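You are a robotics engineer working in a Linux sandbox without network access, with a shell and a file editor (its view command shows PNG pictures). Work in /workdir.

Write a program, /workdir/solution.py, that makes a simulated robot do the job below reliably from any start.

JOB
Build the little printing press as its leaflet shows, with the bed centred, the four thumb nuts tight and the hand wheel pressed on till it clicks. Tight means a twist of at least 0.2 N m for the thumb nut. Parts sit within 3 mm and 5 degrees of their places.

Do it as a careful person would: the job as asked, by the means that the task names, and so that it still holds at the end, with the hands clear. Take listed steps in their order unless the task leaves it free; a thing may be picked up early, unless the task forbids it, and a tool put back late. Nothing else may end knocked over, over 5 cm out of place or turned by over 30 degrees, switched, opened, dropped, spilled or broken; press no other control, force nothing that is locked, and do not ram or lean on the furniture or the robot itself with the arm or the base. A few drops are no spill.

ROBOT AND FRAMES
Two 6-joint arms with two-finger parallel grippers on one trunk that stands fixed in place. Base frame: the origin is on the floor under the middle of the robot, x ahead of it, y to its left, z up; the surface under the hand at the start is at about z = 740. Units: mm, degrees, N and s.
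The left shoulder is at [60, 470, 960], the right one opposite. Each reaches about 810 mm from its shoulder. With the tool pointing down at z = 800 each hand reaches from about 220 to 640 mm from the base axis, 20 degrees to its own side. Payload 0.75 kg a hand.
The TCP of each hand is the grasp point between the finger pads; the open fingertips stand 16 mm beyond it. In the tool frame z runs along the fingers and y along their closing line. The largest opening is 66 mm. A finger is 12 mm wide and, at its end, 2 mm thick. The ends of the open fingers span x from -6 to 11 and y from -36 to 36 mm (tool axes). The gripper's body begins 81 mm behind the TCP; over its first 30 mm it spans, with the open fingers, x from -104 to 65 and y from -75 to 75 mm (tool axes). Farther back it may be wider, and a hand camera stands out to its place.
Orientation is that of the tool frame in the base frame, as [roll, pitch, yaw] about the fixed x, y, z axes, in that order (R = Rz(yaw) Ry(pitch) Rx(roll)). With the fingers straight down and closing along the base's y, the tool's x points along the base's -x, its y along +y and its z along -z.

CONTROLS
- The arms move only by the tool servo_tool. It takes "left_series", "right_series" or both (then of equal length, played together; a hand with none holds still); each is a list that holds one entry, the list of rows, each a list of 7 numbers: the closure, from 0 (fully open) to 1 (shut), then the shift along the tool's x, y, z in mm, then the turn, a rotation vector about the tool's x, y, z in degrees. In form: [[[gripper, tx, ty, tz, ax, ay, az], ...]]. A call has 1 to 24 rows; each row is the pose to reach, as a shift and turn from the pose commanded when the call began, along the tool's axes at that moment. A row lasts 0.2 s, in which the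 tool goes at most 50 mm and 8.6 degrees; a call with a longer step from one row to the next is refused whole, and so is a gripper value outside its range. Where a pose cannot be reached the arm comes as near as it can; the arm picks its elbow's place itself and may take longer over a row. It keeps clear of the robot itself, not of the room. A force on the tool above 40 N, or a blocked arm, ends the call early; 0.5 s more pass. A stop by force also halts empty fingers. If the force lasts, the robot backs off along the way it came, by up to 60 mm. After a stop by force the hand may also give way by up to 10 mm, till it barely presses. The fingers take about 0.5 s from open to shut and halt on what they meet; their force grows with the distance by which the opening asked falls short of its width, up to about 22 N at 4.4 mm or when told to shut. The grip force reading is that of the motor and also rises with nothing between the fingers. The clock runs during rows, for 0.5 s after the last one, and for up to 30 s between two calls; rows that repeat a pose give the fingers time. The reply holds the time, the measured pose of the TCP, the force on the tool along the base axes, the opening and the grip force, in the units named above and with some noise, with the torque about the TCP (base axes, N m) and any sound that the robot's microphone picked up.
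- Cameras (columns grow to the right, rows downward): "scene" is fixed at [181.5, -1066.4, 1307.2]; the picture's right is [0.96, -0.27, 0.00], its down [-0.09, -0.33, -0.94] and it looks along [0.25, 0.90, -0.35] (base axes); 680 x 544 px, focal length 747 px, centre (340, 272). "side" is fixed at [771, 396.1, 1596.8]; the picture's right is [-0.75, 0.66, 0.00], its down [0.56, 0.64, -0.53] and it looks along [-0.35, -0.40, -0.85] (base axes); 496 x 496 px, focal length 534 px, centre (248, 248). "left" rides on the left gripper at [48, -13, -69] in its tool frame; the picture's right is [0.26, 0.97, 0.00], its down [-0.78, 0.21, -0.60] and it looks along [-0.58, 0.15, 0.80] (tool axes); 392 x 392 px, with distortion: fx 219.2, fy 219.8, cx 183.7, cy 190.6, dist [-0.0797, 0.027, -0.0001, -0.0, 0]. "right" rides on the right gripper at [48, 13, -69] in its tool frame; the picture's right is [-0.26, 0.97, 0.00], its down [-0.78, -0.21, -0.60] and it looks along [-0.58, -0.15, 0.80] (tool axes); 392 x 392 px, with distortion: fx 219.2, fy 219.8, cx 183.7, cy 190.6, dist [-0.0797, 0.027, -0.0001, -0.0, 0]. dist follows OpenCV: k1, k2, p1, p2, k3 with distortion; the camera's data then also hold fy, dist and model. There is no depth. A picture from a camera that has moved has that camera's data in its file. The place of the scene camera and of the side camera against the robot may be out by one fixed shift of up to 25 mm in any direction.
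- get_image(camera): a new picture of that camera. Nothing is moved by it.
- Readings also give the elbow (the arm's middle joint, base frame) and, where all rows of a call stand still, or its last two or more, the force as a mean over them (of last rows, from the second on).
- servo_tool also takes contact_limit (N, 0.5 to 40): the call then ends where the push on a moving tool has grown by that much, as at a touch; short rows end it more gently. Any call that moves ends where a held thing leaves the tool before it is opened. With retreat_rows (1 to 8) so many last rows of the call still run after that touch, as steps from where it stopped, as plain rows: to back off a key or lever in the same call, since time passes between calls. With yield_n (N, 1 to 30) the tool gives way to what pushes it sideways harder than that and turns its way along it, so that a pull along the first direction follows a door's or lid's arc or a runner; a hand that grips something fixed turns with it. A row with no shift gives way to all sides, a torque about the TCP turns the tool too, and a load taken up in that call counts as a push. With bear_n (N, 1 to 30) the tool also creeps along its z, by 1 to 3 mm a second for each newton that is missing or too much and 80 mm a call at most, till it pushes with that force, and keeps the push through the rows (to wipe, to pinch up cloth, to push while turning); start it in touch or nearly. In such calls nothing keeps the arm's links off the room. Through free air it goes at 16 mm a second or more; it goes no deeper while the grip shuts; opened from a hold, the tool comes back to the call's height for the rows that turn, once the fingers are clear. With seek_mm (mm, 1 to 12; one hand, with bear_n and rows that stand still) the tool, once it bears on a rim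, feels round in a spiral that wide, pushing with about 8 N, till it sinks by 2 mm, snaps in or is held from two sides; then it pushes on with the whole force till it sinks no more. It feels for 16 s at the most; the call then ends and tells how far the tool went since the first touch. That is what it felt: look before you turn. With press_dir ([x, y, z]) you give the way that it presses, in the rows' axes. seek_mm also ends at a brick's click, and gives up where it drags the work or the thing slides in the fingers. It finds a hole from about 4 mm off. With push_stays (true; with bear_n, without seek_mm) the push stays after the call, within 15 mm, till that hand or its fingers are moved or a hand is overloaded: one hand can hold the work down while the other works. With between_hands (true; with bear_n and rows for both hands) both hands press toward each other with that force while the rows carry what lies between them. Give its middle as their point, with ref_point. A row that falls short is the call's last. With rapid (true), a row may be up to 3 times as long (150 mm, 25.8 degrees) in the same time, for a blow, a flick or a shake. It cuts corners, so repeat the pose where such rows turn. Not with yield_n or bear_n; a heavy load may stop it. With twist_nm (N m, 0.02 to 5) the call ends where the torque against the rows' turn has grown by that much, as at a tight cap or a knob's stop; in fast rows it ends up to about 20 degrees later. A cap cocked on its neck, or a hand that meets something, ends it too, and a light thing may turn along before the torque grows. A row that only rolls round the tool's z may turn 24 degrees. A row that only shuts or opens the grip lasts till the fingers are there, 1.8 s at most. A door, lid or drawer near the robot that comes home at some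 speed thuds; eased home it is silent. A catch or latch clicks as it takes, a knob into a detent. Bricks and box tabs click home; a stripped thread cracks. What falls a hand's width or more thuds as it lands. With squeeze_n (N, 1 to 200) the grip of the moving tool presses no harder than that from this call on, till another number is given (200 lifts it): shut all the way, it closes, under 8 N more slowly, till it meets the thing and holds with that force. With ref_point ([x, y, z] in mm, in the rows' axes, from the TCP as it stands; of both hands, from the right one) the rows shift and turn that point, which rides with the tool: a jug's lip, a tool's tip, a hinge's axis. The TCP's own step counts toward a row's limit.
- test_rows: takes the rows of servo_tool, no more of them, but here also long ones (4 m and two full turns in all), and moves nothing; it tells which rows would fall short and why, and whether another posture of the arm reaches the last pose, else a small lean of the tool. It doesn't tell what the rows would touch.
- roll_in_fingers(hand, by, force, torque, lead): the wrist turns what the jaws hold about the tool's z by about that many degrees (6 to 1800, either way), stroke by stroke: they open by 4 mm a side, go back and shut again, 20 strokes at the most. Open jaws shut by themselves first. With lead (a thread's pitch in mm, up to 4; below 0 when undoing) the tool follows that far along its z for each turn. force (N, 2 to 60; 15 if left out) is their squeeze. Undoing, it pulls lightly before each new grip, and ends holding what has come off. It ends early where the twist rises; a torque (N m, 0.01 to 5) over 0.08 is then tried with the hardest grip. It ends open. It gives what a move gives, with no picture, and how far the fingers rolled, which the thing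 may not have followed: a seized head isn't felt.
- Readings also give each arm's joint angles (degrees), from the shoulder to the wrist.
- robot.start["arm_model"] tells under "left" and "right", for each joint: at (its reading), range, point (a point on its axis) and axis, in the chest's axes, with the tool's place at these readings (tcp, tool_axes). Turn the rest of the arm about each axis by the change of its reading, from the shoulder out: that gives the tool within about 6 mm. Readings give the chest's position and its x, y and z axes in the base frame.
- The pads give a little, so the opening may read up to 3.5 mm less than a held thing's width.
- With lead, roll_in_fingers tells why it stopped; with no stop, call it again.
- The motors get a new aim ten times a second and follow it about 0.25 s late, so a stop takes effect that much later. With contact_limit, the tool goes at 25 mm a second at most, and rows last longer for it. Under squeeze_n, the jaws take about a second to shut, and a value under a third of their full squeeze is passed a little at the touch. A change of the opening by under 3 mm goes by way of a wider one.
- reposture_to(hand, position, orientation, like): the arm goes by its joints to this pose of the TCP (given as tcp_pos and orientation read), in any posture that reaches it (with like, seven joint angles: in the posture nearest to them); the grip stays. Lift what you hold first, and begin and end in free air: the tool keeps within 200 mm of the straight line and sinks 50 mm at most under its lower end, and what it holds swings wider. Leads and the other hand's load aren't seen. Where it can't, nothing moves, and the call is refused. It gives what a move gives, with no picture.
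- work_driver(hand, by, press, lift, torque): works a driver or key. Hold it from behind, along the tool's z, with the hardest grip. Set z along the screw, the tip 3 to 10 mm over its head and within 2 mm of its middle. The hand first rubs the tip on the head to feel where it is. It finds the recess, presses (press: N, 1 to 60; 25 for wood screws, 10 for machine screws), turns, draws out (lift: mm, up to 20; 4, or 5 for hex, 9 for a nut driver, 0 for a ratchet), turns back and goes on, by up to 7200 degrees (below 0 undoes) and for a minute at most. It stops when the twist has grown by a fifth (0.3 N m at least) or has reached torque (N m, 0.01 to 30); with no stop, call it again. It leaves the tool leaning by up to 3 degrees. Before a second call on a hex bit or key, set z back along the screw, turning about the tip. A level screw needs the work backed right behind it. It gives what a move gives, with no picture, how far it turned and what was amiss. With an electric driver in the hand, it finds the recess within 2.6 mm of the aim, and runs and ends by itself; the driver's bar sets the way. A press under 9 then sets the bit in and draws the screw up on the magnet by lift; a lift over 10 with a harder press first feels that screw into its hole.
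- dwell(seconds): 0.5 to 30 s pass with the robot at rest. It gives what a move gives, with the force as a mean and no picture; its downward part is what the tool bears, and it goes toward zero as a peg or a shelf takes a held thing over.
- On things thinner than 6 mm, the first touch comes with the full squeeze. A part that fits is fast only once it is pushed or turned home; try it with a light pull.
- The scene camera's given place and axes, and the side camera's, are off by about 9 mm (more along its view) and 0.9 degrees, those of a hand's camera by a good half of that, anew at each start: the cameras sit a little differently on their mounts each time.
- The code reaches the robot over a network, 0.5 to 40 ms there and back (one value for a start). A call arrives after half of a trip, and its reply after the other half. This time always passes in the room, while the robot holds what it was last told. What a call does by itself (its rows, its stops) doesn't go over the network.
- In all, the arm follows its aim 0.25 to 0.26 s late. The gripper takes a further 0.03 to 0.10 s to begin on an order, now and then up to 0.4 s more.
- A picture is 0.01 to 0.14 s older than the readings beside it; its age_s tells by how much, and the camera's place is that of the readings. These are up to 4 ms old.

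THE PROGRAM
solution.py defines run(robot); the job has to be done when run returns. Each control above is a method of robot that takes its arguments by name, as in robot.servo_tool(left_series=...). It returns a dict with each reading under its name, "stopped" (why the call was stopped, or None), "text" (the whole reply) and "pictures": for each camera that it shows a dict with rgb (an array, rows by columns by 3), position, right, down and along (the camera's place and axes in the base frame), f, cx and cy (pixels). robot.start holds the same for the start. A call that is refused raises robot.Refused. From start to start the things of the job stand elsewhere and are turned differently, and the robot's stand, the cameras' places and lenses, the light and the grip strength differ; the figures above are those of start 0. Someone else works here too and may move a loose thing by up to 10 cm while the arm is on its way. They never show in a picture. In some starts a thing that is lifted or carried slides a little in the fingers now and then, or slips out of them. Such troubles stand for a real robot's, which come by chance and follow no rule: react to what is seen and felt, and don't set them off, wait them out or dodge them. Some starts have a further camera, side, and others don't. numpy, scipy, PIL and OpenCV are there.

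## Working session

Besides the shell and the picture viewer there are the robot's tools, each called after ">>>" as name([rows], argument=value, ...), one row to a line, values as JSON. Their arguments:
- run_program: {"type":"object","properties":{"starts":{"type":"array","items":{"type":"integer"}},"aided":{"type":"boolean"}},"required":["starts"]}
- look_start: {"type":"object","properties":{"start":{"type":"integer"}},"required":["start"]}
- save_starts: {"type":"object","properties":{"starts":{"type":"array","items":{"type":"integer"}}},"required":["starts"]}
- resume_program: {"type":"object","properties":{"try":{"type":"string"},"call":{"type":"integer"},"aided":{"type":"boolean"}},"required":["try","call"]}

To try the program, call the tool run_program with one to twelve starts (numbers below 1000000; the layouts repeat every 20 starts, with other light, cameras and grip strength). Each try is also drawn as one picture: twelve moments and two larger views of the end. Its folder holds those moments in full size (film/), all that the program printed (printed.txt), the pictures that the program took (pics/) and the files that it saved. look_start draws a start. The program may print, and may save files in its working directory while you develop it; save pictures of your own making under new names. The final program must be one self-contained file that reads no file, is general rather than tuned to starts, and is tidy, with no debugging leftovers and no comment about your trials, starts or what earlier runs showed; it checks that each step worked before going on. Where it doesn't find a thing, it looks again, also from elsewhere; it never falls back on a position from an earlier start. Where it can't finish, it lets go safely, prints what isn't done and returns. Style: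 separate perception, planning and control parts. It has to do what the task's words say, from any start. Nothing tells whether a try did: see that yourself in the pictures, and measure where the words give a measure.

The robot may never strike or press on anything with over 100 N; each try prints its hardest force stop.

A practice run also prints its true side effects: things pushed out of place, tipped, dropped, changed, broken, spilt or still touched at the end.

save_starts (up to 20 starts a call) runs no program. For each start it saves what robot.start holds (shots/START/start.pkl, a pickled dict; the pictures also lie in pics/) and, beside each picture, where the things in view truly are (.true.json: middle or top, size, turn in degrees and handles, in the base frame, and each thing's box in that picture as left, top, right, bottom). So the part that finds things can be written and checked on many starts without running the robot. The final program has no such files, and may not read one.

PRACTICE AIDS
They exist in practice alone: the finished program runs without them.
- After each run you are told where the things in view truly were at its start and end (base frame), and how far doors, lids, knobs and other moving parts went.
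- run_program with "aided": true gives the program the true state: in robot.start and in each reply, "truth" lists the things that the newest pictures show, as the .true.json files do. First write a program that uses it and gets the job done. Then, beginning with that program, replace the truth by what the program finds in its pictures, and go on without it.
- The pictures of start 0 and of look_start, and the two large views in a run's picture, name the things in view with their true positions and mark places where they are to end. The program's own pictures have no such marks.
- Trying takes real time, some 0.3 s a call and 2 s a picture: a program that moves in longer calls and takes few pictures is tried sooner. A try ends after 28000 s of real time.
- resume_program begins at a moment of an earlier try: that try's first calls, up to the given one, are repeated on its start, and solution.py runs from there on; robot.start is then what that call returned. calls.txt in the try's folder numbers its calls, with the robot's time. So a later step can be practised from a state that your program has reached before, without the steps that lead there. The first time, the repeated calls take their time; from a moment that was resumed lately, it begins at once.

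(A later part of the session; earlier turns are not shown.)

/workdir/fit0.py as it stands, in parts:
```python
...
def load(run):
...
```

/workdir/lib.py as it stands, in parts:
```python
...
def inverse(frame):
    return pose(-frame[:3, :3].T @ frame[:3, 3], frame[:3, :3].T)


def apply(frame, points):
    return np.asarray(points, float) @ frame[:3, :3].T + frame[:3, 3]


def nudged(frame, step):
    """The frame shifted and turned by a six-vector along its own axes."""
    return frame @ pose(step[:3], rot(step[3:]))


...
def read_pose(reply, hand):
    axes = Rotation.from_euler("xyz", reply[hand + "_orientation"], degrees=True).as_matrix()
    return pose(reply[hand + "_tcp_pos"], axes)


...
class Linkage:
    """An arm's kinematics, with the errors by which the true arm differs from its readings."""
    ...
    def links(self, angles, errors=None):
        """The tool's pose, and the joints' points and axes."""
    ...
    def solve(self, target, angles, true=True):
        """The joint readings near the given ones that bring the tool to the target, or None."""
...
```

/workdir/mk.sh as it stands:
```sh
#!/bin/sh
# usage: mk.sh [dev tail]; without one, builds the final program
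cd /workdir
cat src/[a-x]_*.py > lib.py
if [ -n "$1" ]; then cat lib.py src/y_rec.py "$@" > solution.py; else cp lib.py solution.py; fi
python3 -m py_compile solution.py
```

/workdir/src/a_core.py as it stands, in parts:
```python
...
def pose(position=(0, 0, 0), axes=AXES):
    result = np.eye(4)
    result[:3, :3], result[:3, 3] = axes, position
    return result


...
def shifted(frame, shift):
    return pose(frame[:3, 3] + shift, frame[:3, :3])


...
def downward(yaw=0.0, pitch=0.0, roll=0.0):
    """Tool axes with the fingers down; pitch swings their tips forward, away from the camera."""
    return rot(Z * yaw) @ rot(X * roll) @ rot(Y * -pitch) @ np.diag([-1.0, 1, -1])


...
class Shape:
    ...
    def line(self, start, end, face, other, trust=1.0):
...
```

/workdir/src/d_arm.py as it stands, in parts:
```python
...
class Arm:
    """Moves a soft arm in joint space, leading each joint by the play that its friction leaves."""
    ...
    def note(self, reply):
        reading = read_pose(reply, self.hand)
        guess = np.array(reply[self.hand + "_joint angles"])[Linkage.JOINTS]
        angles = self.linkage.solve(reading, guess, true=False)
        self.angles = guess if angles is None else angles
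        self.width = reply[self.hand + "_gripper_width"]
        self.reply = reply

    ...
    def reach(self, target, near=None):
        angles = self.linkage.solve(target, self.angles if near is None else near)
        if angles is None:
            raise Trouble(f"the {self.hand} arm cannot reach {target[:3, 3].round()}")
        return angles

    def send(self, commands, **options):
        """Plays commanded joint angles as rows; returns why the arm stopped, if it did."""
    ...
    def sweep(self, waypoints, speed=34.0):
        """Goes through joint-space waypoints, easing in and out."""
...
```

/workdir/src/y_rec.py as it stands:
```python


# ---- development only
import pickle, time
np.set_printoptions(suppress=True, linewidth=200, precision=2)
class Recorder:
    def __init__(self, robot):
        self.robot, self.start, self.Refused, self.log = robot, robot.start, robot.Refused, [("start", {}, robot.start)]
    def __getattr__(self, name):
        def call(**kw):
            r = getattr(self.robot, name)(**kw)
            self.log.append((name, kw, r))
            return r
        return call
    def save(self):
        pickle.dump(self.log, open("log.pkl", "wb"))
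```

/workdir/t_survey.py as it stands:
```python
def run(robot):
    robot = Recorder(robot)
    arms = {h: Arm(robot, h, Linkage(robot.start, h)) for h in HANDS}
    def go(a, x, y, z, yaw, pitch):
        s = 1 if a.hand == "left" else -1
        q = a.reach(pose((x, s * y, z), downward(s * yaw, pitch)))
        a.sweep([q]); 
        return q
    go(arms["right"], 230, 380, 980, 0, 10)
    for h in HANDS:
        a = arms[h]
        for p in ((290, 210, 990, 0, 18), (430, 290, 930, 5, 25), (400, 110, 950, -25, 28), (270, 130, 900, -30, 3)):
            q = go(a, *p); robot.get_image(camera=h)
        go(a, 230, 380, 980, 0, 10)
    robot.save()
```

```bash
cd /workdir && cat > lag2.py <<'E'
import sys,pickle
from lib import *
np.set_printoptions(suppress=True,linewidth=220,precision=2,sign=' ',floatmode='fixed')
L=pickle.load(open(sys.argv[1]+'/log.pkl','rb'));st=L[0][2];h=sys.argv[2]
K=Linkage(st,h);C=read_pose(st,h);qm=qc=K.solve(C,K.home,False);out=[]
for n,kw,r in L[1:]:
    if n!='servo_tool' or h+'_series' not in kw: continue
    rows=kw[h+'_series'][0];C=nudged(C,np.array(rows[-1][1:]))
    q=np.array(r[h+'_joint angles'])[K.JOINTS]
    m=K.solve(read_pose(r,h),q,False);c=K.solve(C,q,False)
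    out.append((len(rows),c-qc,m-qm,c-m));qm,qc=m,c
for o in out[int(sys.argv[3]):int(sys.argv[4])]: print(o[0],'dc',o[1].clip(-9,9),'dm',o[2].clip(-9,9),'lag',o[3])
E
python3 lag2.py runs/007_start1 left 0 40
```

```text
8 dc [ 9.00  9.00 -3.73 -0.31 -9.00  9.00] dm [ 9.00  9.00 -4.13 -0.58 -9.00  9.00] lag [ 0.22  0.17  0.40  0.27 -1.24  0.34]
3 dc [-0.00  1.64  4.00  0.66 -5.18  0.13] dm [ 0.06  1.68  3.57  0.67 -6.07  0.38] lag [ 0.16  0.13  0.83  0.26 -0.35  0.09]
1 dc [ 0.00  0.00 -0.00 -0.47  0.84 -0.41] dm [ 0.01  0.13  0.02 -0.13  0.44 -0.15] lag [ 0.16  0.01  0.81 -0.07  0.04 -0.17]
1 dc [-0.00  0.00 -0.00 -0.13  0.00 -0.00] dm [-0.01  0.07  0.13 -0.22  0.05 -0.14] lag [ 0.17 -0.06  0.68  0.01 -0.00 -0.02]
1 dc [-0.00  0.00 -0.00 -0.00 -0.66  0.36] dm [ 0.01 -0.05  0.09 -0.36 -0.28  0.13] lag [ 0.16 -0.00  0.58  0.37 -0.38  0.20]
1 dc [-0.00  0.00 -0.00  0.34 -0.12  0.04] dm [ 0.04  0.00  0.08  0.28 -0.19  0.15] lag [ 0.12 -0.00  0.51  0.43 -0.31  0.09]
1 dc [ 0.00  0.00 -0.00 -0.00 -0.06 -0.00] dm [ 0.01 -0.00  0.02 -0.00 -0.02  0.01] lag [ 0.10 -0.00  0.48  0.43 -0.34  0.08]
1 dc [-0.00 -0.00  0.00 -0.00 -0.05  0.00] dm [ 0.01  0.02 -0.02 -0.00 -0.00  0.01] lag [ 0.10 -0.03  0.50  0.43 -0.39  0.08]
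1 dc [ 0.00  0.00  0.00  0.00  0.00  0.00] dm [-0.00  0.01  0.01 -0.00 -0.02  0.00] lag [ 0.10 -0.03  0.49  0.43 -0.37  0.08]
1 dc [-0.00  0.00 -0.00  0.00  0.00 -0.00] dm [ 0.01 -0.02  0.05  0.00 -0.03  0.01] lag [ 0.09 -0.01  0.44  0.43 -0.34  0.07]
2 dc [-0.00  0.72  1.01 -0.00 -1.30  0.00] dm [ 0.02  0.40  0.88 -0.02 -1.50  0.04] lag [ 0.07  0.31  0.58  0.45 -0.14  0.03]
6 dc [-0.00  5.22  3.38 -0.00 -8.42  0.00] dm [ 0.09  5.03  3.54  0.03 -8.13  0.11] lag [-0.02  0.49  0.41  0.42 -0.43 -0.07]
3 dc [-0.44 -7.41 -5.01  0.25  9.00 -0.49] dm [-0.32 -5.35 -4.78  0.19  9.00 -0.52] lag [-0.13 -1.56  0.18  0.48 -0.59 -0.04]
4 dc [-6.88  2.36 -9.00  0.05  7.94  6.74] dm [-6.90  0.44 -8.40  0.32  7.08  6.73] lag [-0.12  0.35 -0.45  0.21  0.27 -0.03]
3 dc [ 0.41  1.49  3.57 -0.47 -4.78 -0.31] dm [ 0.05  2.02  1.93 -0.22 -3.91 -0.21] lag [ 0.24 -0.17  1.19 -0.04 -0.61 -0.13]
1 dc [-0.00  0.00 -0.00 -0.06  1.26 -0.00] dm [ 0.03  0.05  0.43 -0.13  0.72 -0.14] lag [ 0.21 -0.23  0.76  0.02 -0.07  0.02]
1 dc [ 0.00 -1.82  0.00 -0.00 -0.94  0.27] dm [ 0.01 -0.02 -0.07 -0.02 -0.23  0.02] lag [ 0.20 -2.02  0.83  0.04 -0.79  0.26]
1 dc [-0.00 -0.34 -0.00  0.00 -0.06  0.19] dm [ 0.03 -0.55  0.00 -0.01 -0.18  0.23] lag [ 0.17 -1.81  0.83  0.05 -0.67  0.22]
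1 dc [-0.00  0.00  0.46 -0.11 -0.51  0.05] dm [ 0.01 -0.07  0.06 -0.02 -0.30  0.01] lag [ 0.16 -1.75  1.24 -0.04 -0.88  0.26]
1 dc [-0.00 -0.00  0.42 -0.10 -0.23  0.08] dm [ 0.03 -0.03  0.52 -0.00 -0.48  0.04] lag [ 0.13 -1.71  1.14 -0.15 -0.63  0.31]
1 dc [-0.00  0.00 -0.00 -0.18  0.53  0.07] dm [-0.00 -0.26  0.37 -0.10 -0.14 -0.08] lag [ 0.13 -1.45  0.77 -0.23  0.03  0.46]
1 dc [-0.00  0.00 -0.00  0.00 -0.68  0.10] dm [-0.04  0.01 -0.01 -0.28 -0.17  0.64] lag [ 0.17 -1.46  0.78  0.05 -0.48 -0.08]
1 dc [-0.00 -0.00  0.00  0.46 -0.00 -0.63] dm [ 0.02  0.01 -0.03  0.03 -0.07 -0.29] lag [ 0.15 -1.47  0.82  0.48 -0.41 -0.42]
2 dc [-0.00  1.80  1.10 -0.00 -1.33  0.00] dm [-0.01 -0.05  1.30  0.39 -1.46 -0.62] lag [ 0.17  0.38  0.62  0.09 -0.28  0.20]
6 dc [-0.00  4.94  3.81 -0.63 -8.58  0.45] dm [ 0.03  5.10  3.47 -0.42 -8.36  0.73] lag [ 0.13  0.21  0.96 -0.12 -0.50 -0.07]
3 dc [-0.39 -6.65 -6.27  1.07  9.00 -0.81] dm [-0.13 -5.26 -4.24  0.61  9.00 -0.58] lag [-0.13 -1.18 -1.07  0.34  0.67 -0.31]
6 dc [-1.91 -2.97  2.53 -0.58  2.08 -9.00] dm [-1.96 -2.74  1.05 -0.26  2.65 -9.00] lag [-0.08 -1.41  0.42  0.02  0.10 -0.25]
3 dc [ 0.37  3.39  2.76  0.56 -5.31  0.27] dm [ 0.05  1.62  2.73  0.41 -4.80 -0.07] lag [ 0.25  0.37  0.45  0.17 -0.40  0.09]
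1 dc [-0.00  0.00 -0.00 -0.49 -0.18  0.11] dm [ 0.16  0.05  0.09 -0.46 -0.25  0.41] lag [ 0.09  0.32  0.36  0.14 -0.33 -0.21]
1 dc [-0.00  0.00 -0.00 -0.21 -0.12 -0.00] dm [ 0.04  0.21 -0.10 -0.06  0.11  0.06] lag [ 0.04  0.11  0.45 -0.01 -0.55 -0.27]
1 dc [-0.00 -0.00  0.00 -0.16 -0.10 -0.00] dm [ 0.02 -0.01  0.21 -0.09 -0.41 -0.15] lag [ 0.02  0.11  0.24 -0.08 -0.24 -0.13]
1 dc [ 0.00 -1.74 -0.00 -0.11  0.00  0.18] dm [ 0.01 -0.14  0.07 -0.23  0.02 -0.01] lag [ 0.01 -1.49  0.17  0.04 -0.26  0.06]
1 dc [-0.00 -0.24  0.00  0.00 -0.00  0.25] dm [-0.03 -0.27  0.01 -0.16  0.13  0.62] lag [ 0.04 -1.46  0.16  0.20 -0.39 -0.31]
1 dc [ 0.00  0.00 -0.00  0.40 -0.05 -0.52] dm [-0.01 -0.01 -0.05  0.14 -0.10 -0.46] lag [ 0.06 -1.46  0.21  0.46 -0.34 -0.37]
1 dc [ 0.00  0.00  0.00  0.16 -0.00  0.00] dm [ 0.02 -0.09  0.04  0.07 -0.02 -0.01] lag [ 0.04 -1.36  0.17  0.56 -0.31 -0.36]
1 dc [-0.00  0.00 -0.00  0.07  0.00 -0.00] dm [ 0.00 -0.04  0.00  0.45  0.00 -0.04] lag [ 0.04 -1.32  0.17  0.18 -0.31 -0.32]
3 dc [-0.00  2.20  0.98 -0.00 -1.24  0.00] dm [ 0.01  0.36  0.74  0.06 -1.32 -0.31] lag [ 0.02  0.52  0.40  0.12 -0.24 -0.01]
6 dc [-0.00  5.10  3.70 -0.18 -8.62  0.13] dm [ 0.02  5.39  3.37 -0.24 -8.67  0.13] lag [ 0.00  0.23  0.73  0.17 -0.19 -0.01]
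3 dc [-0.34 -7.15 -5.77  0.46  9.00 -0.42] dm [-0.11 -5.61 -4.41  0.25  9.00 -0.43] lag [-0.22 -1.32 -0.63  0.38  0.38  0.00]
3 dc [ 5.55 -7.97  9.00  0.02 -0.53  2.50] dm [ 5.23 -7.72  8.49  0.22 -0.09  2.36] lag [ 0.10 -1.57  0.56  0.18 -0.05  0.15]
```

```bash
cd /workdir && cat > t_settle.py <<'E'
def run(robot):
    robot = Recorder(robot)
    a = Arm(robot, "left", Linkage(robot.start, "left"))
    out=[]
    def show(tag): out.append((tag,a.command.copy(),a.angles.copy(),a.reply['clock']))
    T=pose((330,80,880),downward(0))
    a.sweep([a.reach(shifted(T,Z*30))]);a.line(T);show('arr')
    for i in range(6): a.note(robot.dwell(seconds=.5));show('dwell')
    for i in range(6): a.send([a.command]);show('zero')
    for j in (0,3,4,5,2):
        for d in [.15]*7+[-.15]*12+[.15]*5:
            a.send([a.command+d*np.eye(6)[j]*(2 if j==2 else 1)]);show('j%d'%j)
    pickle.dump(out,open('out.pkl','wb'))
    robot.save()
E
./mk.sh t_settle.py
```

```text
(no output)
```

>>> run_program(starts=[1], aided=true)

```text
start 1: the program ran to its end; ended at 101 s after 134 calls; force stops 0; side effects: none; picture: runs/008_start1/film.png
truly, at the start (base frame, mm): press base middle [563.0, 63.0, 801.0], turned -91.0 degrees; black saddle block middle [353.0, 65.0, 752.0], turned -72.0 degrees; white spacer block middle [408.0, 132.0, 762.0], turned -85.0 degrees; red clamp block middle [505.0, 323.0, 751.0], turned -95.0 degrees; bed rest middle [418.0, 233.0, 763.0], turned -6.0 degrees; black saddle block middle [367.0, -62.0, 752.0], turned -89.0 degrees; white spacer block middle [469.0, -133.0, 762.0], turned -105.0 degrees; red clamp block middle [387.0, -202.0, 751.0], turned -106.0 degrees; bed rest middle [481.0, -316.0, 763.0], turned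 -26.0 degrees; black roller middle [614.0, -150.0, 762.0], turned 180.0 degrees; silver roller middle [678.0, -171.0, 762.0], turned 180.0 degrees; press bed middle [630.0, 266.0, 746.0], turned 7.0 degrees; thumb nut middle [534.0, 192.0, 747.0], turned 95.0 degrees; thumb nut middle [552.0, 265.0, 747.0], turned 70.0 degrees; thumb nut middle [554.0, -60.0, 747.0], turned 105.0 degrees; thumb nut middle [553.0, -186.0, 747.0], turned 99.0 degrees
truly, at the end (base frame, mm): press base middle [563.0, 63.0, 801.0], turned -91.0 degrees; black saddle block middle [353.0, 65.0, 752.0], turned -72.0 degrees; white spacer block middle [408.0, 132.0, 762.0], turned -85.0 degrees; red clamp block middle [505.0, 323.0, 751.0], turned -95.0 degrees; bed rest middle [418.0, 233.0, 763.0], turned -6.0 degrees; black saddle block middle [367.0, -62.0, 752.0], turned -89.0 degrees; white spacer block middle [469.0, -133.0, 762.0], turned -105.0 degrees; red clamp block middle [387.0, -202.0, 751.0], turned -106.0 degrees; bed rest middle [481.0, -316.0, 763.0], turned -26.0 degrees; black roller middle [614.0, -150.0, 762.0], turned 180.0 degrees; silver roller middle [678.0, -171.0, 762.0], turned 180.0 degrees; press bed middle [630.0, 266.0, 746.0], turned 7.0 degrees; thumb nut middle [534.0, 192.0, 747.0], turned 95.0 degrees; thumb nut middle [552.0, 265.0, 747.0], turned 70.0 degrees; thumb nut middle [554.0, -60.0, 747.0], turned 105.0 degrees; thumb nut middle [553.0, -186.0, 747.0], turned 99.0 degrees
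```

```bash
cd /workdir && python3 - <<'E'
import pickle,numpy as np,cv2
np.set_printoptions(suppress=True,linewidth=220,precision=2,sign=' ',floatmode='fixed')
O=pickle.load(open('runs/008_start1/out.pkl','rb'))
c0=O[0][1]
for o in O[:13]: print(o[0],o[2]-c0,o[3])
im=np.full((1200,1500,3),255,np.uint8)
for j in range(6):
    y0=100+200*j;cv2.line(im,(0,y0),(1500,y0),(200,200,200))
    for k,col in((1,(0,0,255)),(2,(255,0,0))):
        P=np.array([[10+i*11,y0-(o[k][j]-c0[j])*(90 if j!=2 else 45)] for i,o in enumerate(O)]).astype(np.int32);cv2.polylines(im,[P],False,col,1,16)
        for p in P: cv2.circle(im,tuple(map(int,p)),2,col,-1)
cv2.imwrite('v/a.png',im)
E
```

```text
arr [-0.37 -0.23 -0.92 -0.11  0.71 -0.52] 3.2
dwell [-0.28 -0.20 -0.81 -0.11  0.57 -0.43] 4.2
dwell [-0.28 -0.20 -0.75 -0.11  0.51 -0.43] 5.2
dwell [-0.31 -0.18 -0.75 -0.02  0.54 -0.49] 6.2
dwell [-0.28 -0.16 -0.73 -0.08  0.59 -0.44] 7.3
dwell [-0.28 -0.17 -0.68 -0.08  0.54 -0.44] 8.3
dwell [-0.27 -0.17 -0.64 -0.08  0.51 -0.43] 9.3
zero [-0.29 -0.17 -0.59 -0.08  0.46 -0.45] 10.0
zero [-0.33 -0.13 -0.65  0.00  0.53 -0.52] 10.8
zero [-0.29 -0.07 -0.70 -0.06  0.61 -0.46] 11.5
zero [-0.29 -0.09 -0.65 -0.06  0.58 -0.46] 12.2
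zero [-0.27 -0.05 -0.63 -0.06  0.52 -0.44] 13.0
zero [-0.26 -0.06 -0.60 -0.06  0.49 -0.43] 13.7
```

View /workdir/v/a.png

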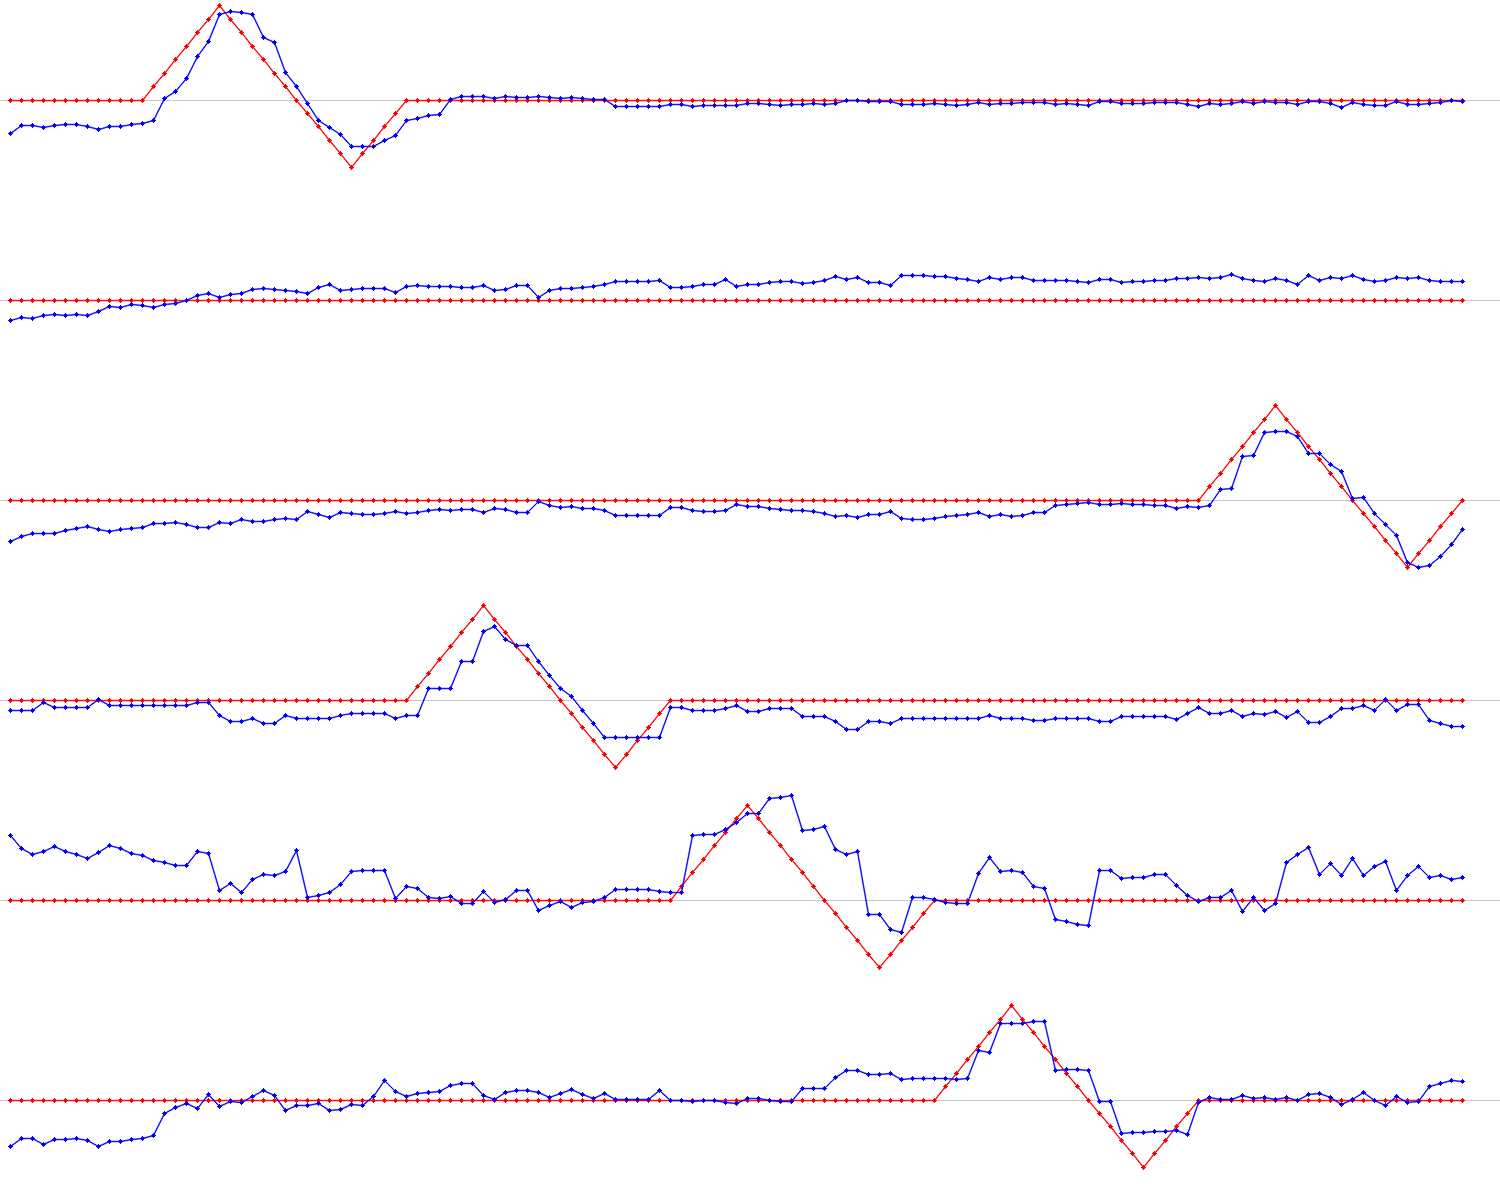

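```bash
cd /workdir && python3 - <<'E'
import pickle,numpy as np
L=pickle.load(open('runs/008_start1/log.pkl','rb'))
for n,kw,r in L[86:112]: print(np.round(kw['left_series'][0][-1][1:],2).tolist(),r['left_joint angles'],r['left_tcp_pos'],r['left_force'],r['left_moment'],r['clock'])
print(L[10][2]['text'])
E
cat > t_settle.py <<'E'
def run(robot):
    robot = Recorder(robot)
    a = Arm(robot, "left", Linkage(robot.start, "left"))
    out=[]
    def show(tag): out.append((tag,a.command.copy(),a.angles.copy(),a.reply['clock']))
    T=pose((330,80,880),downward(0))
    a.sweep([a.reach(shifted(T,Z*30))]);a.line(T);show('arr')
    e=np.eye(6)
    for d in (.002,.02,.06):
        for i in range(10): a.send([a.command+d*e[5]*(-1)**i]);show('tiny')
    for d in [.1]*8+[-.1]*16+[.1]*8:
        a.send(np.linspace(a.command,a.command+d*e[4],5)[1:]);show('slow')
    for k in range(3):
      for d in (.3,-.2,.4,-.1,.2,-.5,.1,0,-.2,0):
        c=a.command+d*e[4]+d*e[3]
        amp=(0,.5,1)[k]
        a.send([c+amp*(e[3]+e[4]+e[5]+e[2])*s for s in (1,-.8,.6,-.45,.3,-.2,.1,0)]);show('dither')
    pickle.dump(out,open('out.pkl','wb'))
    robot.save()
E
./mk.sh t_settle.py
cat > plot.py <<'E'
import pickle,numpy as np,cv2,sys
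O=pickle.load(open(sys.argv[1]+'/out.pkl','rb'))
c0=O[0][1]
im=np.full((1000,1300,3),255,np.uint8);dx=1280//len(O)
for j in range(6):
    y0=80+165*j;cv2.line(im,(0,y0),(1500,y0),(200,200,200))
    for k,col in((1,(0,0,255)),(2,(255,0,0))):
        P=np.array([[10+i*dx,y0-(o[k][j]-c0[j])*80] for i,o in enumerate(O)]).astype(np.int32);cv2.polylines(im,[P],False,col,1,16)
        for p in P: cv2.circle(im,tuple(map(int,p)),2,col,-1)
cv2.imwrite('v/a.png',im)
E
```

```text
[0.29, 0.43, -0.0, -0.12, 0.08, 0.0] [55.8, 29.0, 0.0, 84.0, 0.1, 67.0, 56.0] [326.2, 78.5, 876.5] [3.4, -5.2, 1.4] [0.11, 0.05, 0.0] 66.2
[0.0, 0.0, -0.0, -0.0, 0.0, -0.15] [55.8, 29.0, 0.0, 84.1, 0.1, 67.0, 56.0] [326.2, 78.6, 876.4] [2.6, -4.6, 1.9] [0.11, 0.04, 0.01] 66.9
[0.0, 0.0, -0.0, -0.0, 0.0, -0.15] [55.7, 29.0, 0.0, 84.1, 0.1, 67.0, 56.0] [326.2, 78.7, 876.4] [0.4, -1.1, -0.5] [-0.11, -0.17, -0.06] 67.6
[0.0, 0.0, -0.0, -0.0, 0.0, -0.15] [55.7, 29.0, 0.0, 84.1, 0.1, 67.0, 56.0] [326.1, 78.7, 876.4] [1.2, -1.8, 0.8] [0.07, -0.02, -0.04] 68.3
[0.0, 0.0, -0.0, -0.0, 0.0, -0.15] [55.7, 29.0, 0.0, 84.1, 0.1, 67.4, 56.4] [325.2, 79.8, 876.4] [-4.6, 7.9, -0.7] [-0.21, -0.17, 0.0] 69.0
[0.0, 0.0, -0.0, -0.0, 0.0, -0.15] [55.7, 29.0, 0.0, 84.1, 0.1, 67.5, 56.4] [325.1, 80.0, 876.4] [-2.0, 2.8, -1.0] [-0.2, -0.19, -0.04] 69.8
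[0.0, 0.0, -0.0, -0.0, 0.0, -0.15] [55.7, 29.0, 0.0, 84.1, 0.1, 67.4, 56.6] [325.3, 79.7, 876.4] [1.2, -1.4, 1.8] [0.26, 0.12, -0.08] 70.5
[0.0, 0.0, -0.0, -0.0, 0.0, -0.15] [55.7, 29.0, 0.0, 84.1, 0.1, 67.4, 56.6] [325.4, 79.6, 876.4] [1.1, -2.0, 1.3] [0.3, 0.1, -0.05] 71.2
[-0.0, -0.0, 0.0, 0.0, -0.0, 0.15] [55.7, 29.0, 0.0, 84.1, 0.1, 67.4, 56.6] [325.3, 79.6, 876.3] [1.8, -1.6, 1.4] [0.27, 0.11, -0.05] 72.0
[-0.0, -0.0, 0.0, 0.0, -0.0, 0.15] [55.7, 29.0, 0.0, 84.1, 0.1, 67.2, 56.6] [325.5, 79.4, 876.3] [4.2, -7.1, 1.2] [0.29, 0.08, -0.07] 72.7
[-0.0, -0.0, 0.0, 0.0, -0.0, 0.15] [55.7, 29.0, 0.0, 84.1, 0.1, 67.2, 56.6] [325.5, 79.4, 876.2] [4.0, -5.7, 1.8] [0.31, 0.1, -0.02] 73.4
[-0.0, -0.0, 0.0, 0.0, -0.0, 0.15] [55.7, 29.0, 0.0, 84.2, 0.1, 66.9, 56.2] [325.9, 79.1, 875.6] [4.1, -6.1, 1.3] [0.16, 0.04, -0.03] 74.1
[-0.0, -0.0, 0.0, 0.0, -0.0, 0.15] [55.7, 29.0, 0.0, 84.2, 0.1, 66.9, 56.1] [325.8, 79.1, 875.5] [4.7, -7.6, 0.3] [0.24, 0.04, 0.0] 74.9
[-0.0, -0.0, 0.0, 0.0, -0.0, 0.15] [55.7, 29.0, 0.0, 84.3, 0.1, 66.9, 56.1] [325.8, 79.2, 875.4] [3.9, -7.2, 1.4] [0.2, -0.01, 0.0] 75.6
[-0.0, -0.0, 0.0, 0.0, -0.0, 0.15] [55.7, 29.0, 0.0, 84.3, 0.2, 66.9, 56.1] [325.8, 79.3, 875.4] [3.0, -4.6, 0.0] [0.17, -0.02, -0.06] 76.3
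[-0.0, -0.0, 0.0, 0.0, -0.0, 0.15] [55.7, 29.0, 0.0, 84.3, 0.2, 67.4, 55.7] [324.6, 80.7, 875.4] [-1.2, 3.0, -0.1] [0.09, -0.04, -0.02] 77.0
[-0.0, -0.0, 0.0, 0.0, -0.0, 0.15] [55.7, 29.0, 0.0, 84.3, 0.2, 67.4, 55.7] [324.6, 80.7, 875.4] [1.1, -1.1, 1.7] [0.3, 0.06, -0.02] 77.8
[-0.0, -0.0, 0.0, 0.0, -0.0, 0.15] [55.7, 29.0, 0.0, 84.3, 0.2, 67.4, 55.4] [324.7, 80.6, 875.5] [-2.3, 3.4, -0.8] [0.13, -0.03, -0.07] 78.5
[-0.0, -0.0, 0.0, 0.0, -0.0, 0.15] [55.7, 29.0, 0.0, 84.3, 0.2, 67.4, 55.4] [324.7, 80.5, 875.5] [-2.5, 2.4, -0.3] [0.11, -0.01, 0.0] 79.2
[-0.0, -0.0, 0.0, 0.0, -0.0, 0.15] [55.7, 29.0, 0.0, 84.2, 0.2, 67.4, 55.4] [324.7, 80.5, 875.5] [-1.5, 3.4, 1.1] [0.12, -0.01, -0.03] 80.0
[0.0, 0.0, -0.0, -0.0, 0.0, -0.15] [55.7, 29.0, 0.0, 84.2, 0.2, 67.4, 55.4] [324.7, 80.4, 875.6] [-2.3, 2.2, -0.2] [0.14, -0.01, -0.03] 80.7
[0.0, 0.0, -0.0, -0.0, 0.0, -0.15] [55.7, 29.0, 0.0, 84.2, 0.2, 67.4, 55.4] [324.7, 80.4, 875.6] [-0.2, 1.2, 0.2] [0.24, 0.08, 0.0] 81.4
[0.0, 0.0, -0.0, -0.0, 0.0, -0.15] [55.7, 29.0, 0.0, 84.2, 0.2, 67.3, 55.4] [325.1, 79.9, 875.6] [1.1, -1.4, -0.2] [0.02, -0.08, -0.04] 82.1
[0.0, 0.0, -0.0, -0.0, 0.0, -0.15] [55.7, 29.0, 0.0, 84.2, 0.2, 67.2, 55.4] [325.2, 79.7, 875.5] [3.4, -4.5, 1.0] [0.3, 0.09, -0.04] 82.9
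[0.0, 0.0, -0.0, -0.0, 0.0, -0.15] [55.7, 29.0, 0.0, 84.3, 0.2, 67.1, 55.8] [325.4, 79.4, 875.5] [3.8, -5.8, 0.5] [0.31, 0.11, -0.06] 83.6
[0.92, 1.38, 1.44, -0.25, 0.17, -0.0] [55.7, 29.0, 0.0, 84.3, 0.2, 67.2, 55.8] [325.1, 79.7, 875.4] [1.2, -3.5, 0.5] [-0.06, -0.1, -0.04] 84.3
clock: 10.8
left_tcp_pos: [327.6, 79.4, 880.9]
left_orientation: [-179.8, -0.2, 180.0]
left_force: [0.0, 0.3, 3.6]
left_mean force: [-0.1, 0.25, 3.31]
left_moment: [0.18, 0.03, -0.06]
left_gripper_width: 66.3
left_gripper_force: 0.1
left_joint angles: [55.5, 28.6, 0.0, 83.8, 0.3, 67.6, 55.3]
left_elbow: [172.0, 309.2, 1196.5]
right_tcp_pos: [330.2, -124.4, 1047.8]
right_orientation: [-179.2, -0.4, -179.9]
right_force: [0.5, 1.0, -0.4]
right_mean force: [0.78, 0.42, 0.4]
right_moment: [0.09, 0.03, -0.03]
right_gripper_width: 66.0
right_gripper_force: 0.1
right_joint angles: [52.0, 16.5, 0.0, 70.3, -0.1, 94.1, 51.9]
right_elbow: [146.4, -355.3, 1230.1]
left joints allow a turn about the tool's z of: [230.0, -120.0]
chest position: [0.3, 0.0, 959.8]
chest axes: [[1.0, 0.0, 0.0], [0.0, 1.0, 0.0], [0.0, 0.0, 1.0]]
```

>>> run_program(starts=[1], aided=true)

```text
start 1: the program ran to its end; ended at 132 s after 94 calls; force stops 0; side effects: none; picture: runs/009_start1/film.png
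truly, at the start (base frame, mm): press base middle [563.0, 63.0, 801.0], turned -91.0 degrees; black saddle block middle [353.0, 65.0, 752.0], turned -72.0 degrees; white spacer block middle [408.0, 132.0, 762.0], turned -85.0 degrees; red clamp block middle [505.0, 323.0, 751.0], turned -95.0 degrees; bed rest middle [418.0, 233.0, 763.0], turned -6.0 degrees; black saddle block middle [367.0, -62.0, 752.0], turned -89.0 degrees; white spacer block middle [469.0, -133.0, 762.0], turned -105.0 degrees; red clamp block middle [387.0, -202.0, 751.0], turned -106.0 degrees; bed rest middle [481.0, -316.0, 763.0], turned -26.0 degrees; black roller middle [614.0, -150.0, 762.0], turned 180.0 degrees; silver roller middle [678.0, -171.0, 762.0], turned 180.0 degrees; press bed middle [630.0, 266.0, 746.0], turned 7.0 degrees; thumb nut middle [534.0, 192.0, 747.0], turned 95.0 degrees; thumb nut middle [552.0, 265.0, 747.0], turned 70.0 degrees; thumb nut middle [554.0, -60.0, 747.0], turned 105.0 degrees; thumb nut middle [553.0, -186.0, 747.0], turned 99.0 degrees
truly, at the end (base frame, mm): press base middle [563.0, 63.0, 801.0], turned -91.0 degrees; black saddle block middle [353.0, 65.0, 752.0], turned -72.0 degrees; white spacer block middle [408.0, 132.0, 762.0], turned -85.0 degrees; red clamp block middle [505.0, 323.0, 751.0], turned -95.0 degrees; bed rest middle [418.0, 233.0, 763.0], turned -6.0 degrees; black saddle block middle [367.0, -62.0, 752.0], turned -89.0 degrees; white spacer block middle [469.0, -133.0, 762.0], turned -105.0 degrees; red clamp block middle [387.0, -202.0, 751.0], turned -106.0 degrees; bed rest middle [481.0, -316.0, 763.0], turned -26.0 degrees; black roller middle [614.0, -150.0, 762.0], turned 180.0 degrees; silver roller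 middle [678.0, -171.0, 762.0], turned 180.0 degrees; press bed middle [630.0, 266.0, 746.0], turned 7.0 degrees; thumb nut middle [534.0, 192.0, 747.0], turned 95.0 degrees; thumb nut middle [552.0, 265.0, 747.0], turned 70.0 degrees; thumb nut middle [554.0, -60.0, 747.0], turned 105.0 degrees; thumb nut middle [553.0, -186.0, 747.0], turned 99.0 degrees
```

```bash
cd /workdir && python3 plot.py runs/009_start1
```

```text
(no output)
```

View /workdir/v/a.png

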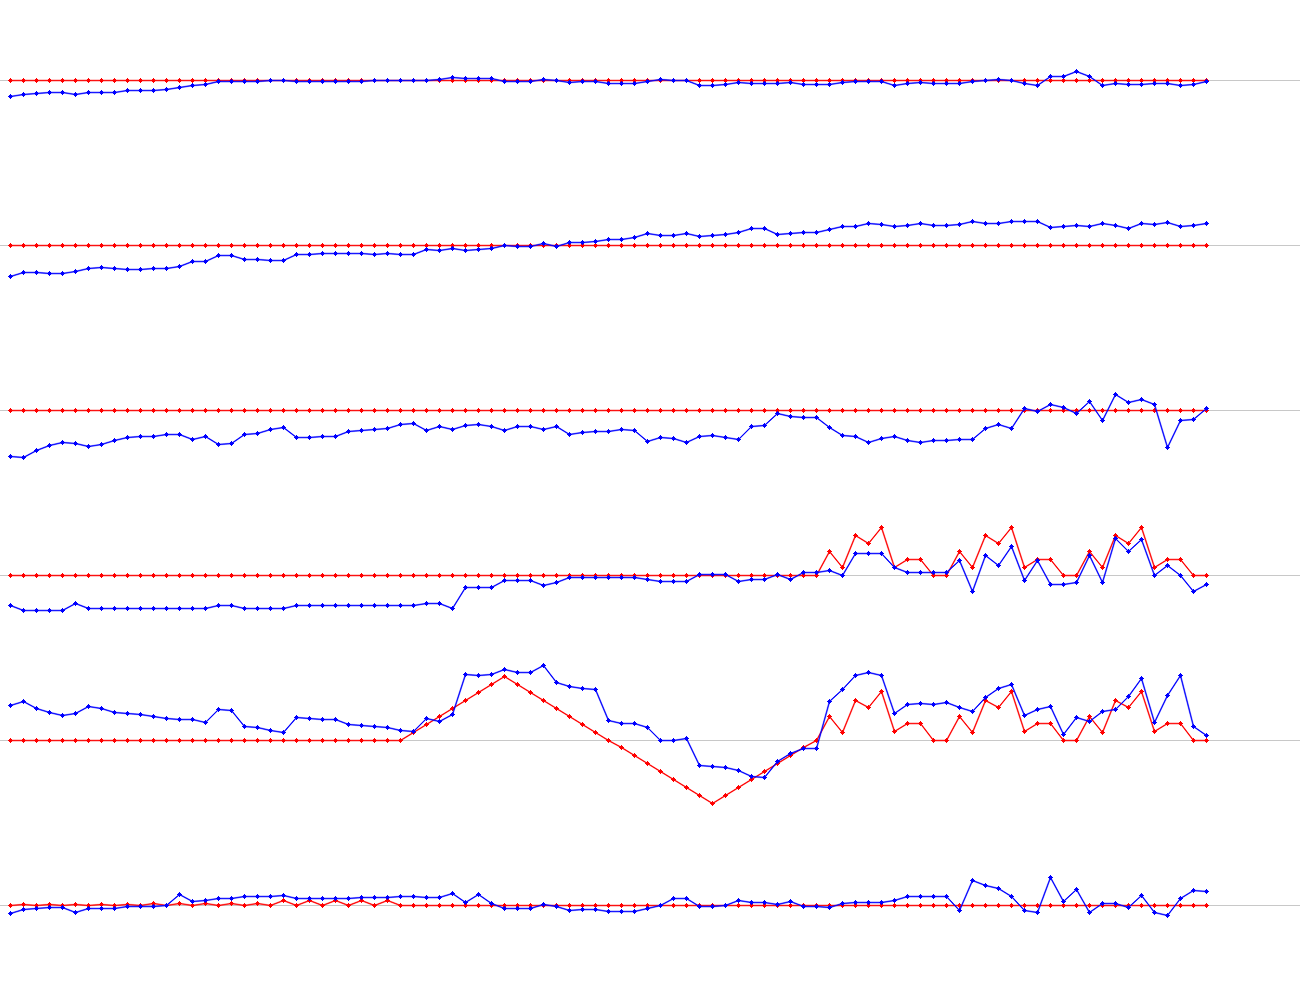

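```bash
cd /workdir && cat > t_settle.py <<'E'
def run(robot):
    robot = Recorder(robot)
    a = Arm(robot, "left", Linkage(robot.start, "left"))
    out=[]
    def show(tag): out.append((tag,a.command.copy(),a.angles.copy(),robot.get_image(camera='left')['pictures']['left']))
    T=pose((400,100,900),downward(0))
    a.sweep([a.reach(shifted(T,Z*30))]);a.line(T);show('arr')
    e=np.eye(6)
    for j in (4,3,5):
      for d in [.2]*4+[-.2]*7+[.2]*3:
        a.send([a.command+d*e[j]]);show('j')
    for j in (0,2,1):
      for d in [1,1,-1,-1,-1,-1,1,1]:
        a.send([a.command+d*e[j]*(.3,.8,.5)[j]]);show('j')
    pickle.dump(out,open('out.pkl','wb'))
    robot.save()
E
./mk.sh t_settle.py
```

```text
(no output)
```

>>> run_program(starts=[2], aided=true)

```text
start 2: the program ran to its end; ended at 55 s after 135 calls; force stops 0; side effects: none; picture: runs/010_start2/film.png
truly, at the start (base frame, mm): press base middle [560.0, 57.0, 801.0], turned -82.0 degrees; black saddle block middle [445.0, 231.0, 752.0], turned -84.0 degrees; white spacer block middle [410.0, 116.0, 762.0], turned -102.0 degrees; red clamp block middle [477.0, 339.0, 751.0], turned -119.0 degrees; bed rest middle [368.0, 354.0, 763.0], turned 17.0 degrees; black saddle block middle [358.0, 55.0, 752.0], turned -74.0 degrees; white spacer block middle [447.0, -156.0, 762.0], turned -96.0 degrees; red clamp block middle [447.0, -99.0, 751.0], turned -103.0 degrees; bed rest middle [515.0, -274.0, 763.0], turned -21.0 degrees; black roller middle [614.0, -150.0, 762.0], turned 180.0 degrees; silver roller middle [678.0, -171.0, 762.0], turned 180.0 degrees; press bed middle [658.0, 262.0, 746.0], turned -4.0 degrees; thumb nut middle [567.0, 191.0, 747.0], turned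 126.0 degrees; thumb nut middle [584.0, 266.0, 747.0], turned 58.0 degrees; thumb nut middle [434.0, 30.0, 747.0], turned 68.0 degrees; thumb nut middle [553.0, -104.0, 747.0], turned 94.0 degrees
truly, at the end (base frame, mm): press base middle [560.0, 57.0, 801.0], turned -82.0 degrees; black saddle block middle [445.0, 231.0, 752.0], turned -84.0 degrees; white spacer block middle [410.0, 116.0, 762.0], turned -102.0 degrees; red clamp block middle [477.0, 339.0, 751.0], turned -119.0 degrees; bed rest middle [368.0, 354.0, 763.0], turned 17.0 degrees; black saddle block middle [358.0, 55.0, 752.0], turned -74.0 degrees; white spacer block middle [447.0, -156.0, 762.0], turned -96.0 degrees; red clamp block middle [447.0, -99.0, 751.0], turned -103.0 degrees; bed rest middle [515.0, -274.0, 763.0], turned -21.0 degrees; black roller middle [614.0, -150.0, 762.0], turned 180.0 degrees; silver roller middle [678.0, -171.0, 762.0], turned 180.0 degrees; press bed middle [658.0, 262.0, 746.0], turned -4.0 degrees; thumb nut middle [567.0, 191.0, 747.0], turned 126.0 degrees; thumb nut middle [584.0, 266.0, 747.0], turned 58.0 degrees; thumb nut middle [434.0, 30.0, 747.0], turned 68.0 degrees; thumb nut middle [553.0, -104.0, 747.0], turned 94.0 degrees
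```

```bash
cd /workdir && cat > back.py <<'E'
import pickle,sys
from lib import *
np.set_printoptions(suppress=True,linewidth=220,precision=2,sign=' ',floatmode='fixed')
O=pickle.load(open('runs/010_start2/out.pkl','rb'));st=pickle.load(open('runs/010_start2/log.pkl','rb'))[0][2];K=Linkage(st,'left')
def camT(c):
    M=np.stack([c['right'],c['down'],c['along']],1).astype(float);u,_,vt=np.linalg.svd(M);return pose(c['position'],u@vt)
c=O[0][3];Km=np.array([[c['f'],0,c['cx']],[0,c['fy'],c['cy']],[0,0,1]]);C0=camT(c)
g=lambda c:cv2.GaussianBlur(cv2.cvtColor(c['rgb'],cv2.COLOR_RGB2GRAY),(0,0),1)
m=np.zeros((392,392),np.uint8);m[15:135,15:-15]=1;m[135:260,150:220]=1
p0=cv2.goodFeaturesToTrack(g(c),60,.03,8,mask=m)
r=cv2.undistortPoints(p0,Km,c['dist'])[:,0];r=np.c_[r,np.ones(len(r))]@C0[:3,:3].T;W=C0[:3,3]+r*((755-C0[2,3])/r[:,2])[:,None]
mount=inverse(K.links(O[0][2])[0])@C0
def pr(C): return cv2.projectPoints(apply(inverse(C),W),np.zeros(3),np.zeros(3),Km,c['dist'])[0][:,0]
out=[]
for o in O:
    p,ok,_=cv2.calcOpticalFlowPyrLK(g(c),g(o[3]),p0,None,winSize=(13,13),maxLevel=2)
    q=K.solve(camT(o[3])@inverse(mount),o[2],False)
    e=(p[:,0]-pr(camT(o[3]))).ravel()
    J=np.stack([(pr(K.links(q+.01*x)[0]@mount)-pr(K.links(q)[0]@mount)).ravel()/.01 for x in np.eye(6)],1)
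    w=np.ones(len(e))
    for i in range(5): x=np.linalg.solve(J.T@(J*w[:,None])/.04+np.eye(6)/.1,J.T@(w*e)/.04);w=1/(1+((e-J@x)/.2)**2)
    out.append((0,q,q+x,o[1]))
im=np.full((1000,1300,3),255,np.uint8);dx=1280//len(O);c0=O[0][1]
for j in range(6):
    y0=80+165*j;cv2.line(im,(0,y0),(1500,y0),(200,200,200))
    for k,col in((3,(0,0,255)),(1,(255,0,0)),(2,(0,160,0))):
        P=np.array([[10+i*dx,y0-(o[k][j]-c0[j])*70] for i,o in enumerate(out)]).astype(np.int32);cv2.polylines(im,[P],False,col,1,16)
        for p in P: cv2.circle(im,tuple(map(int,p)),2,col,-1)
cv2.imwrite('v/a.png',im);print(len(p0),np.std([o[2]-o[1] for o in out],0))
E
python3 back.py
```

```text
37 [ 0.08  0.06  0.07  0.10  0.05  0.18]
```

View /workdir/v/a.png

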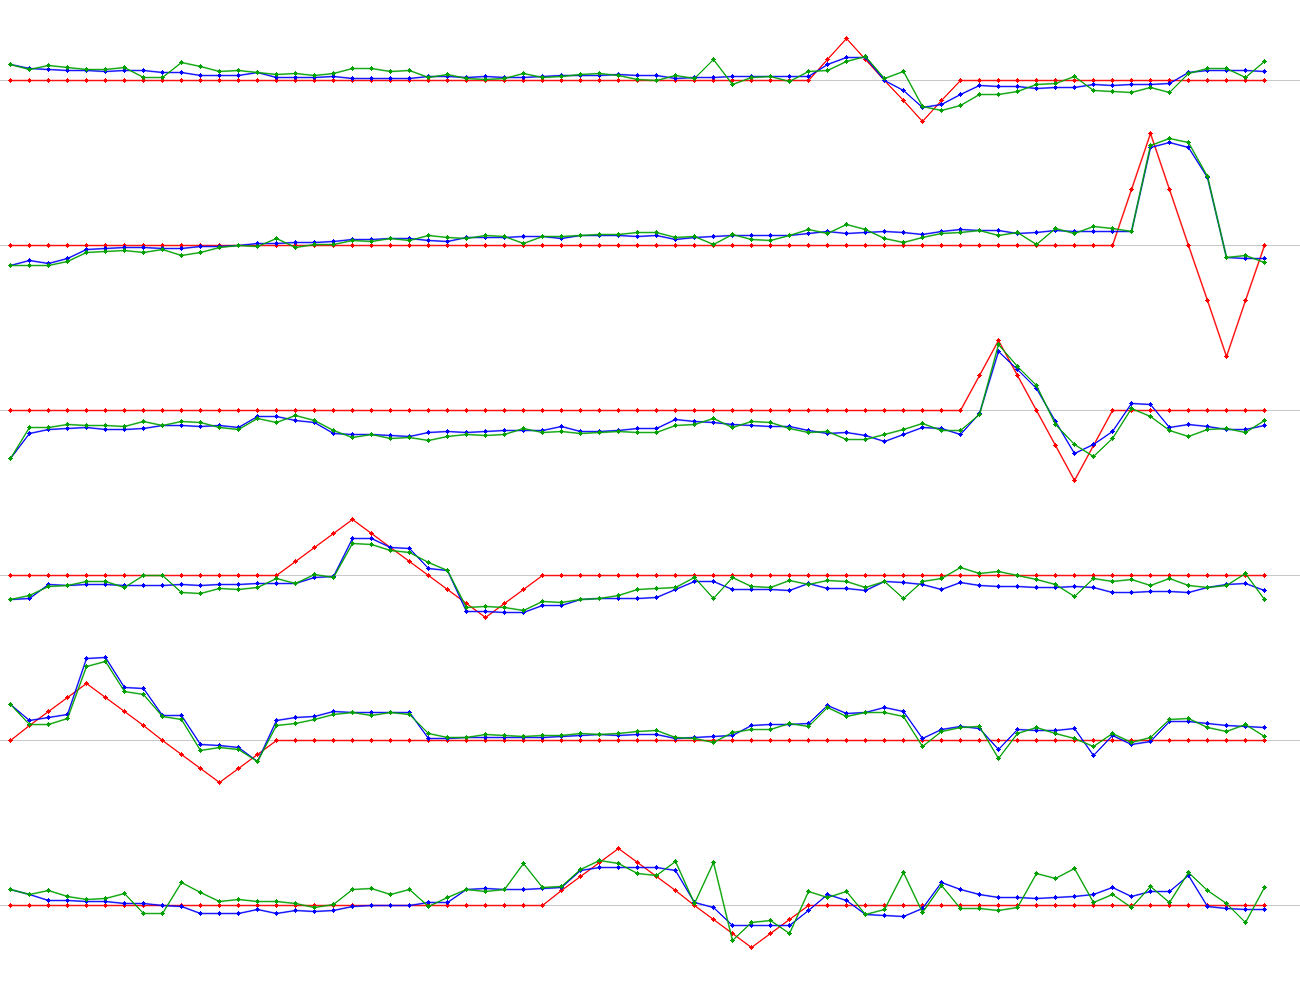

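```bash
cd /workdir
./mk.sh t_survey.py
```

```text
(no output)
```

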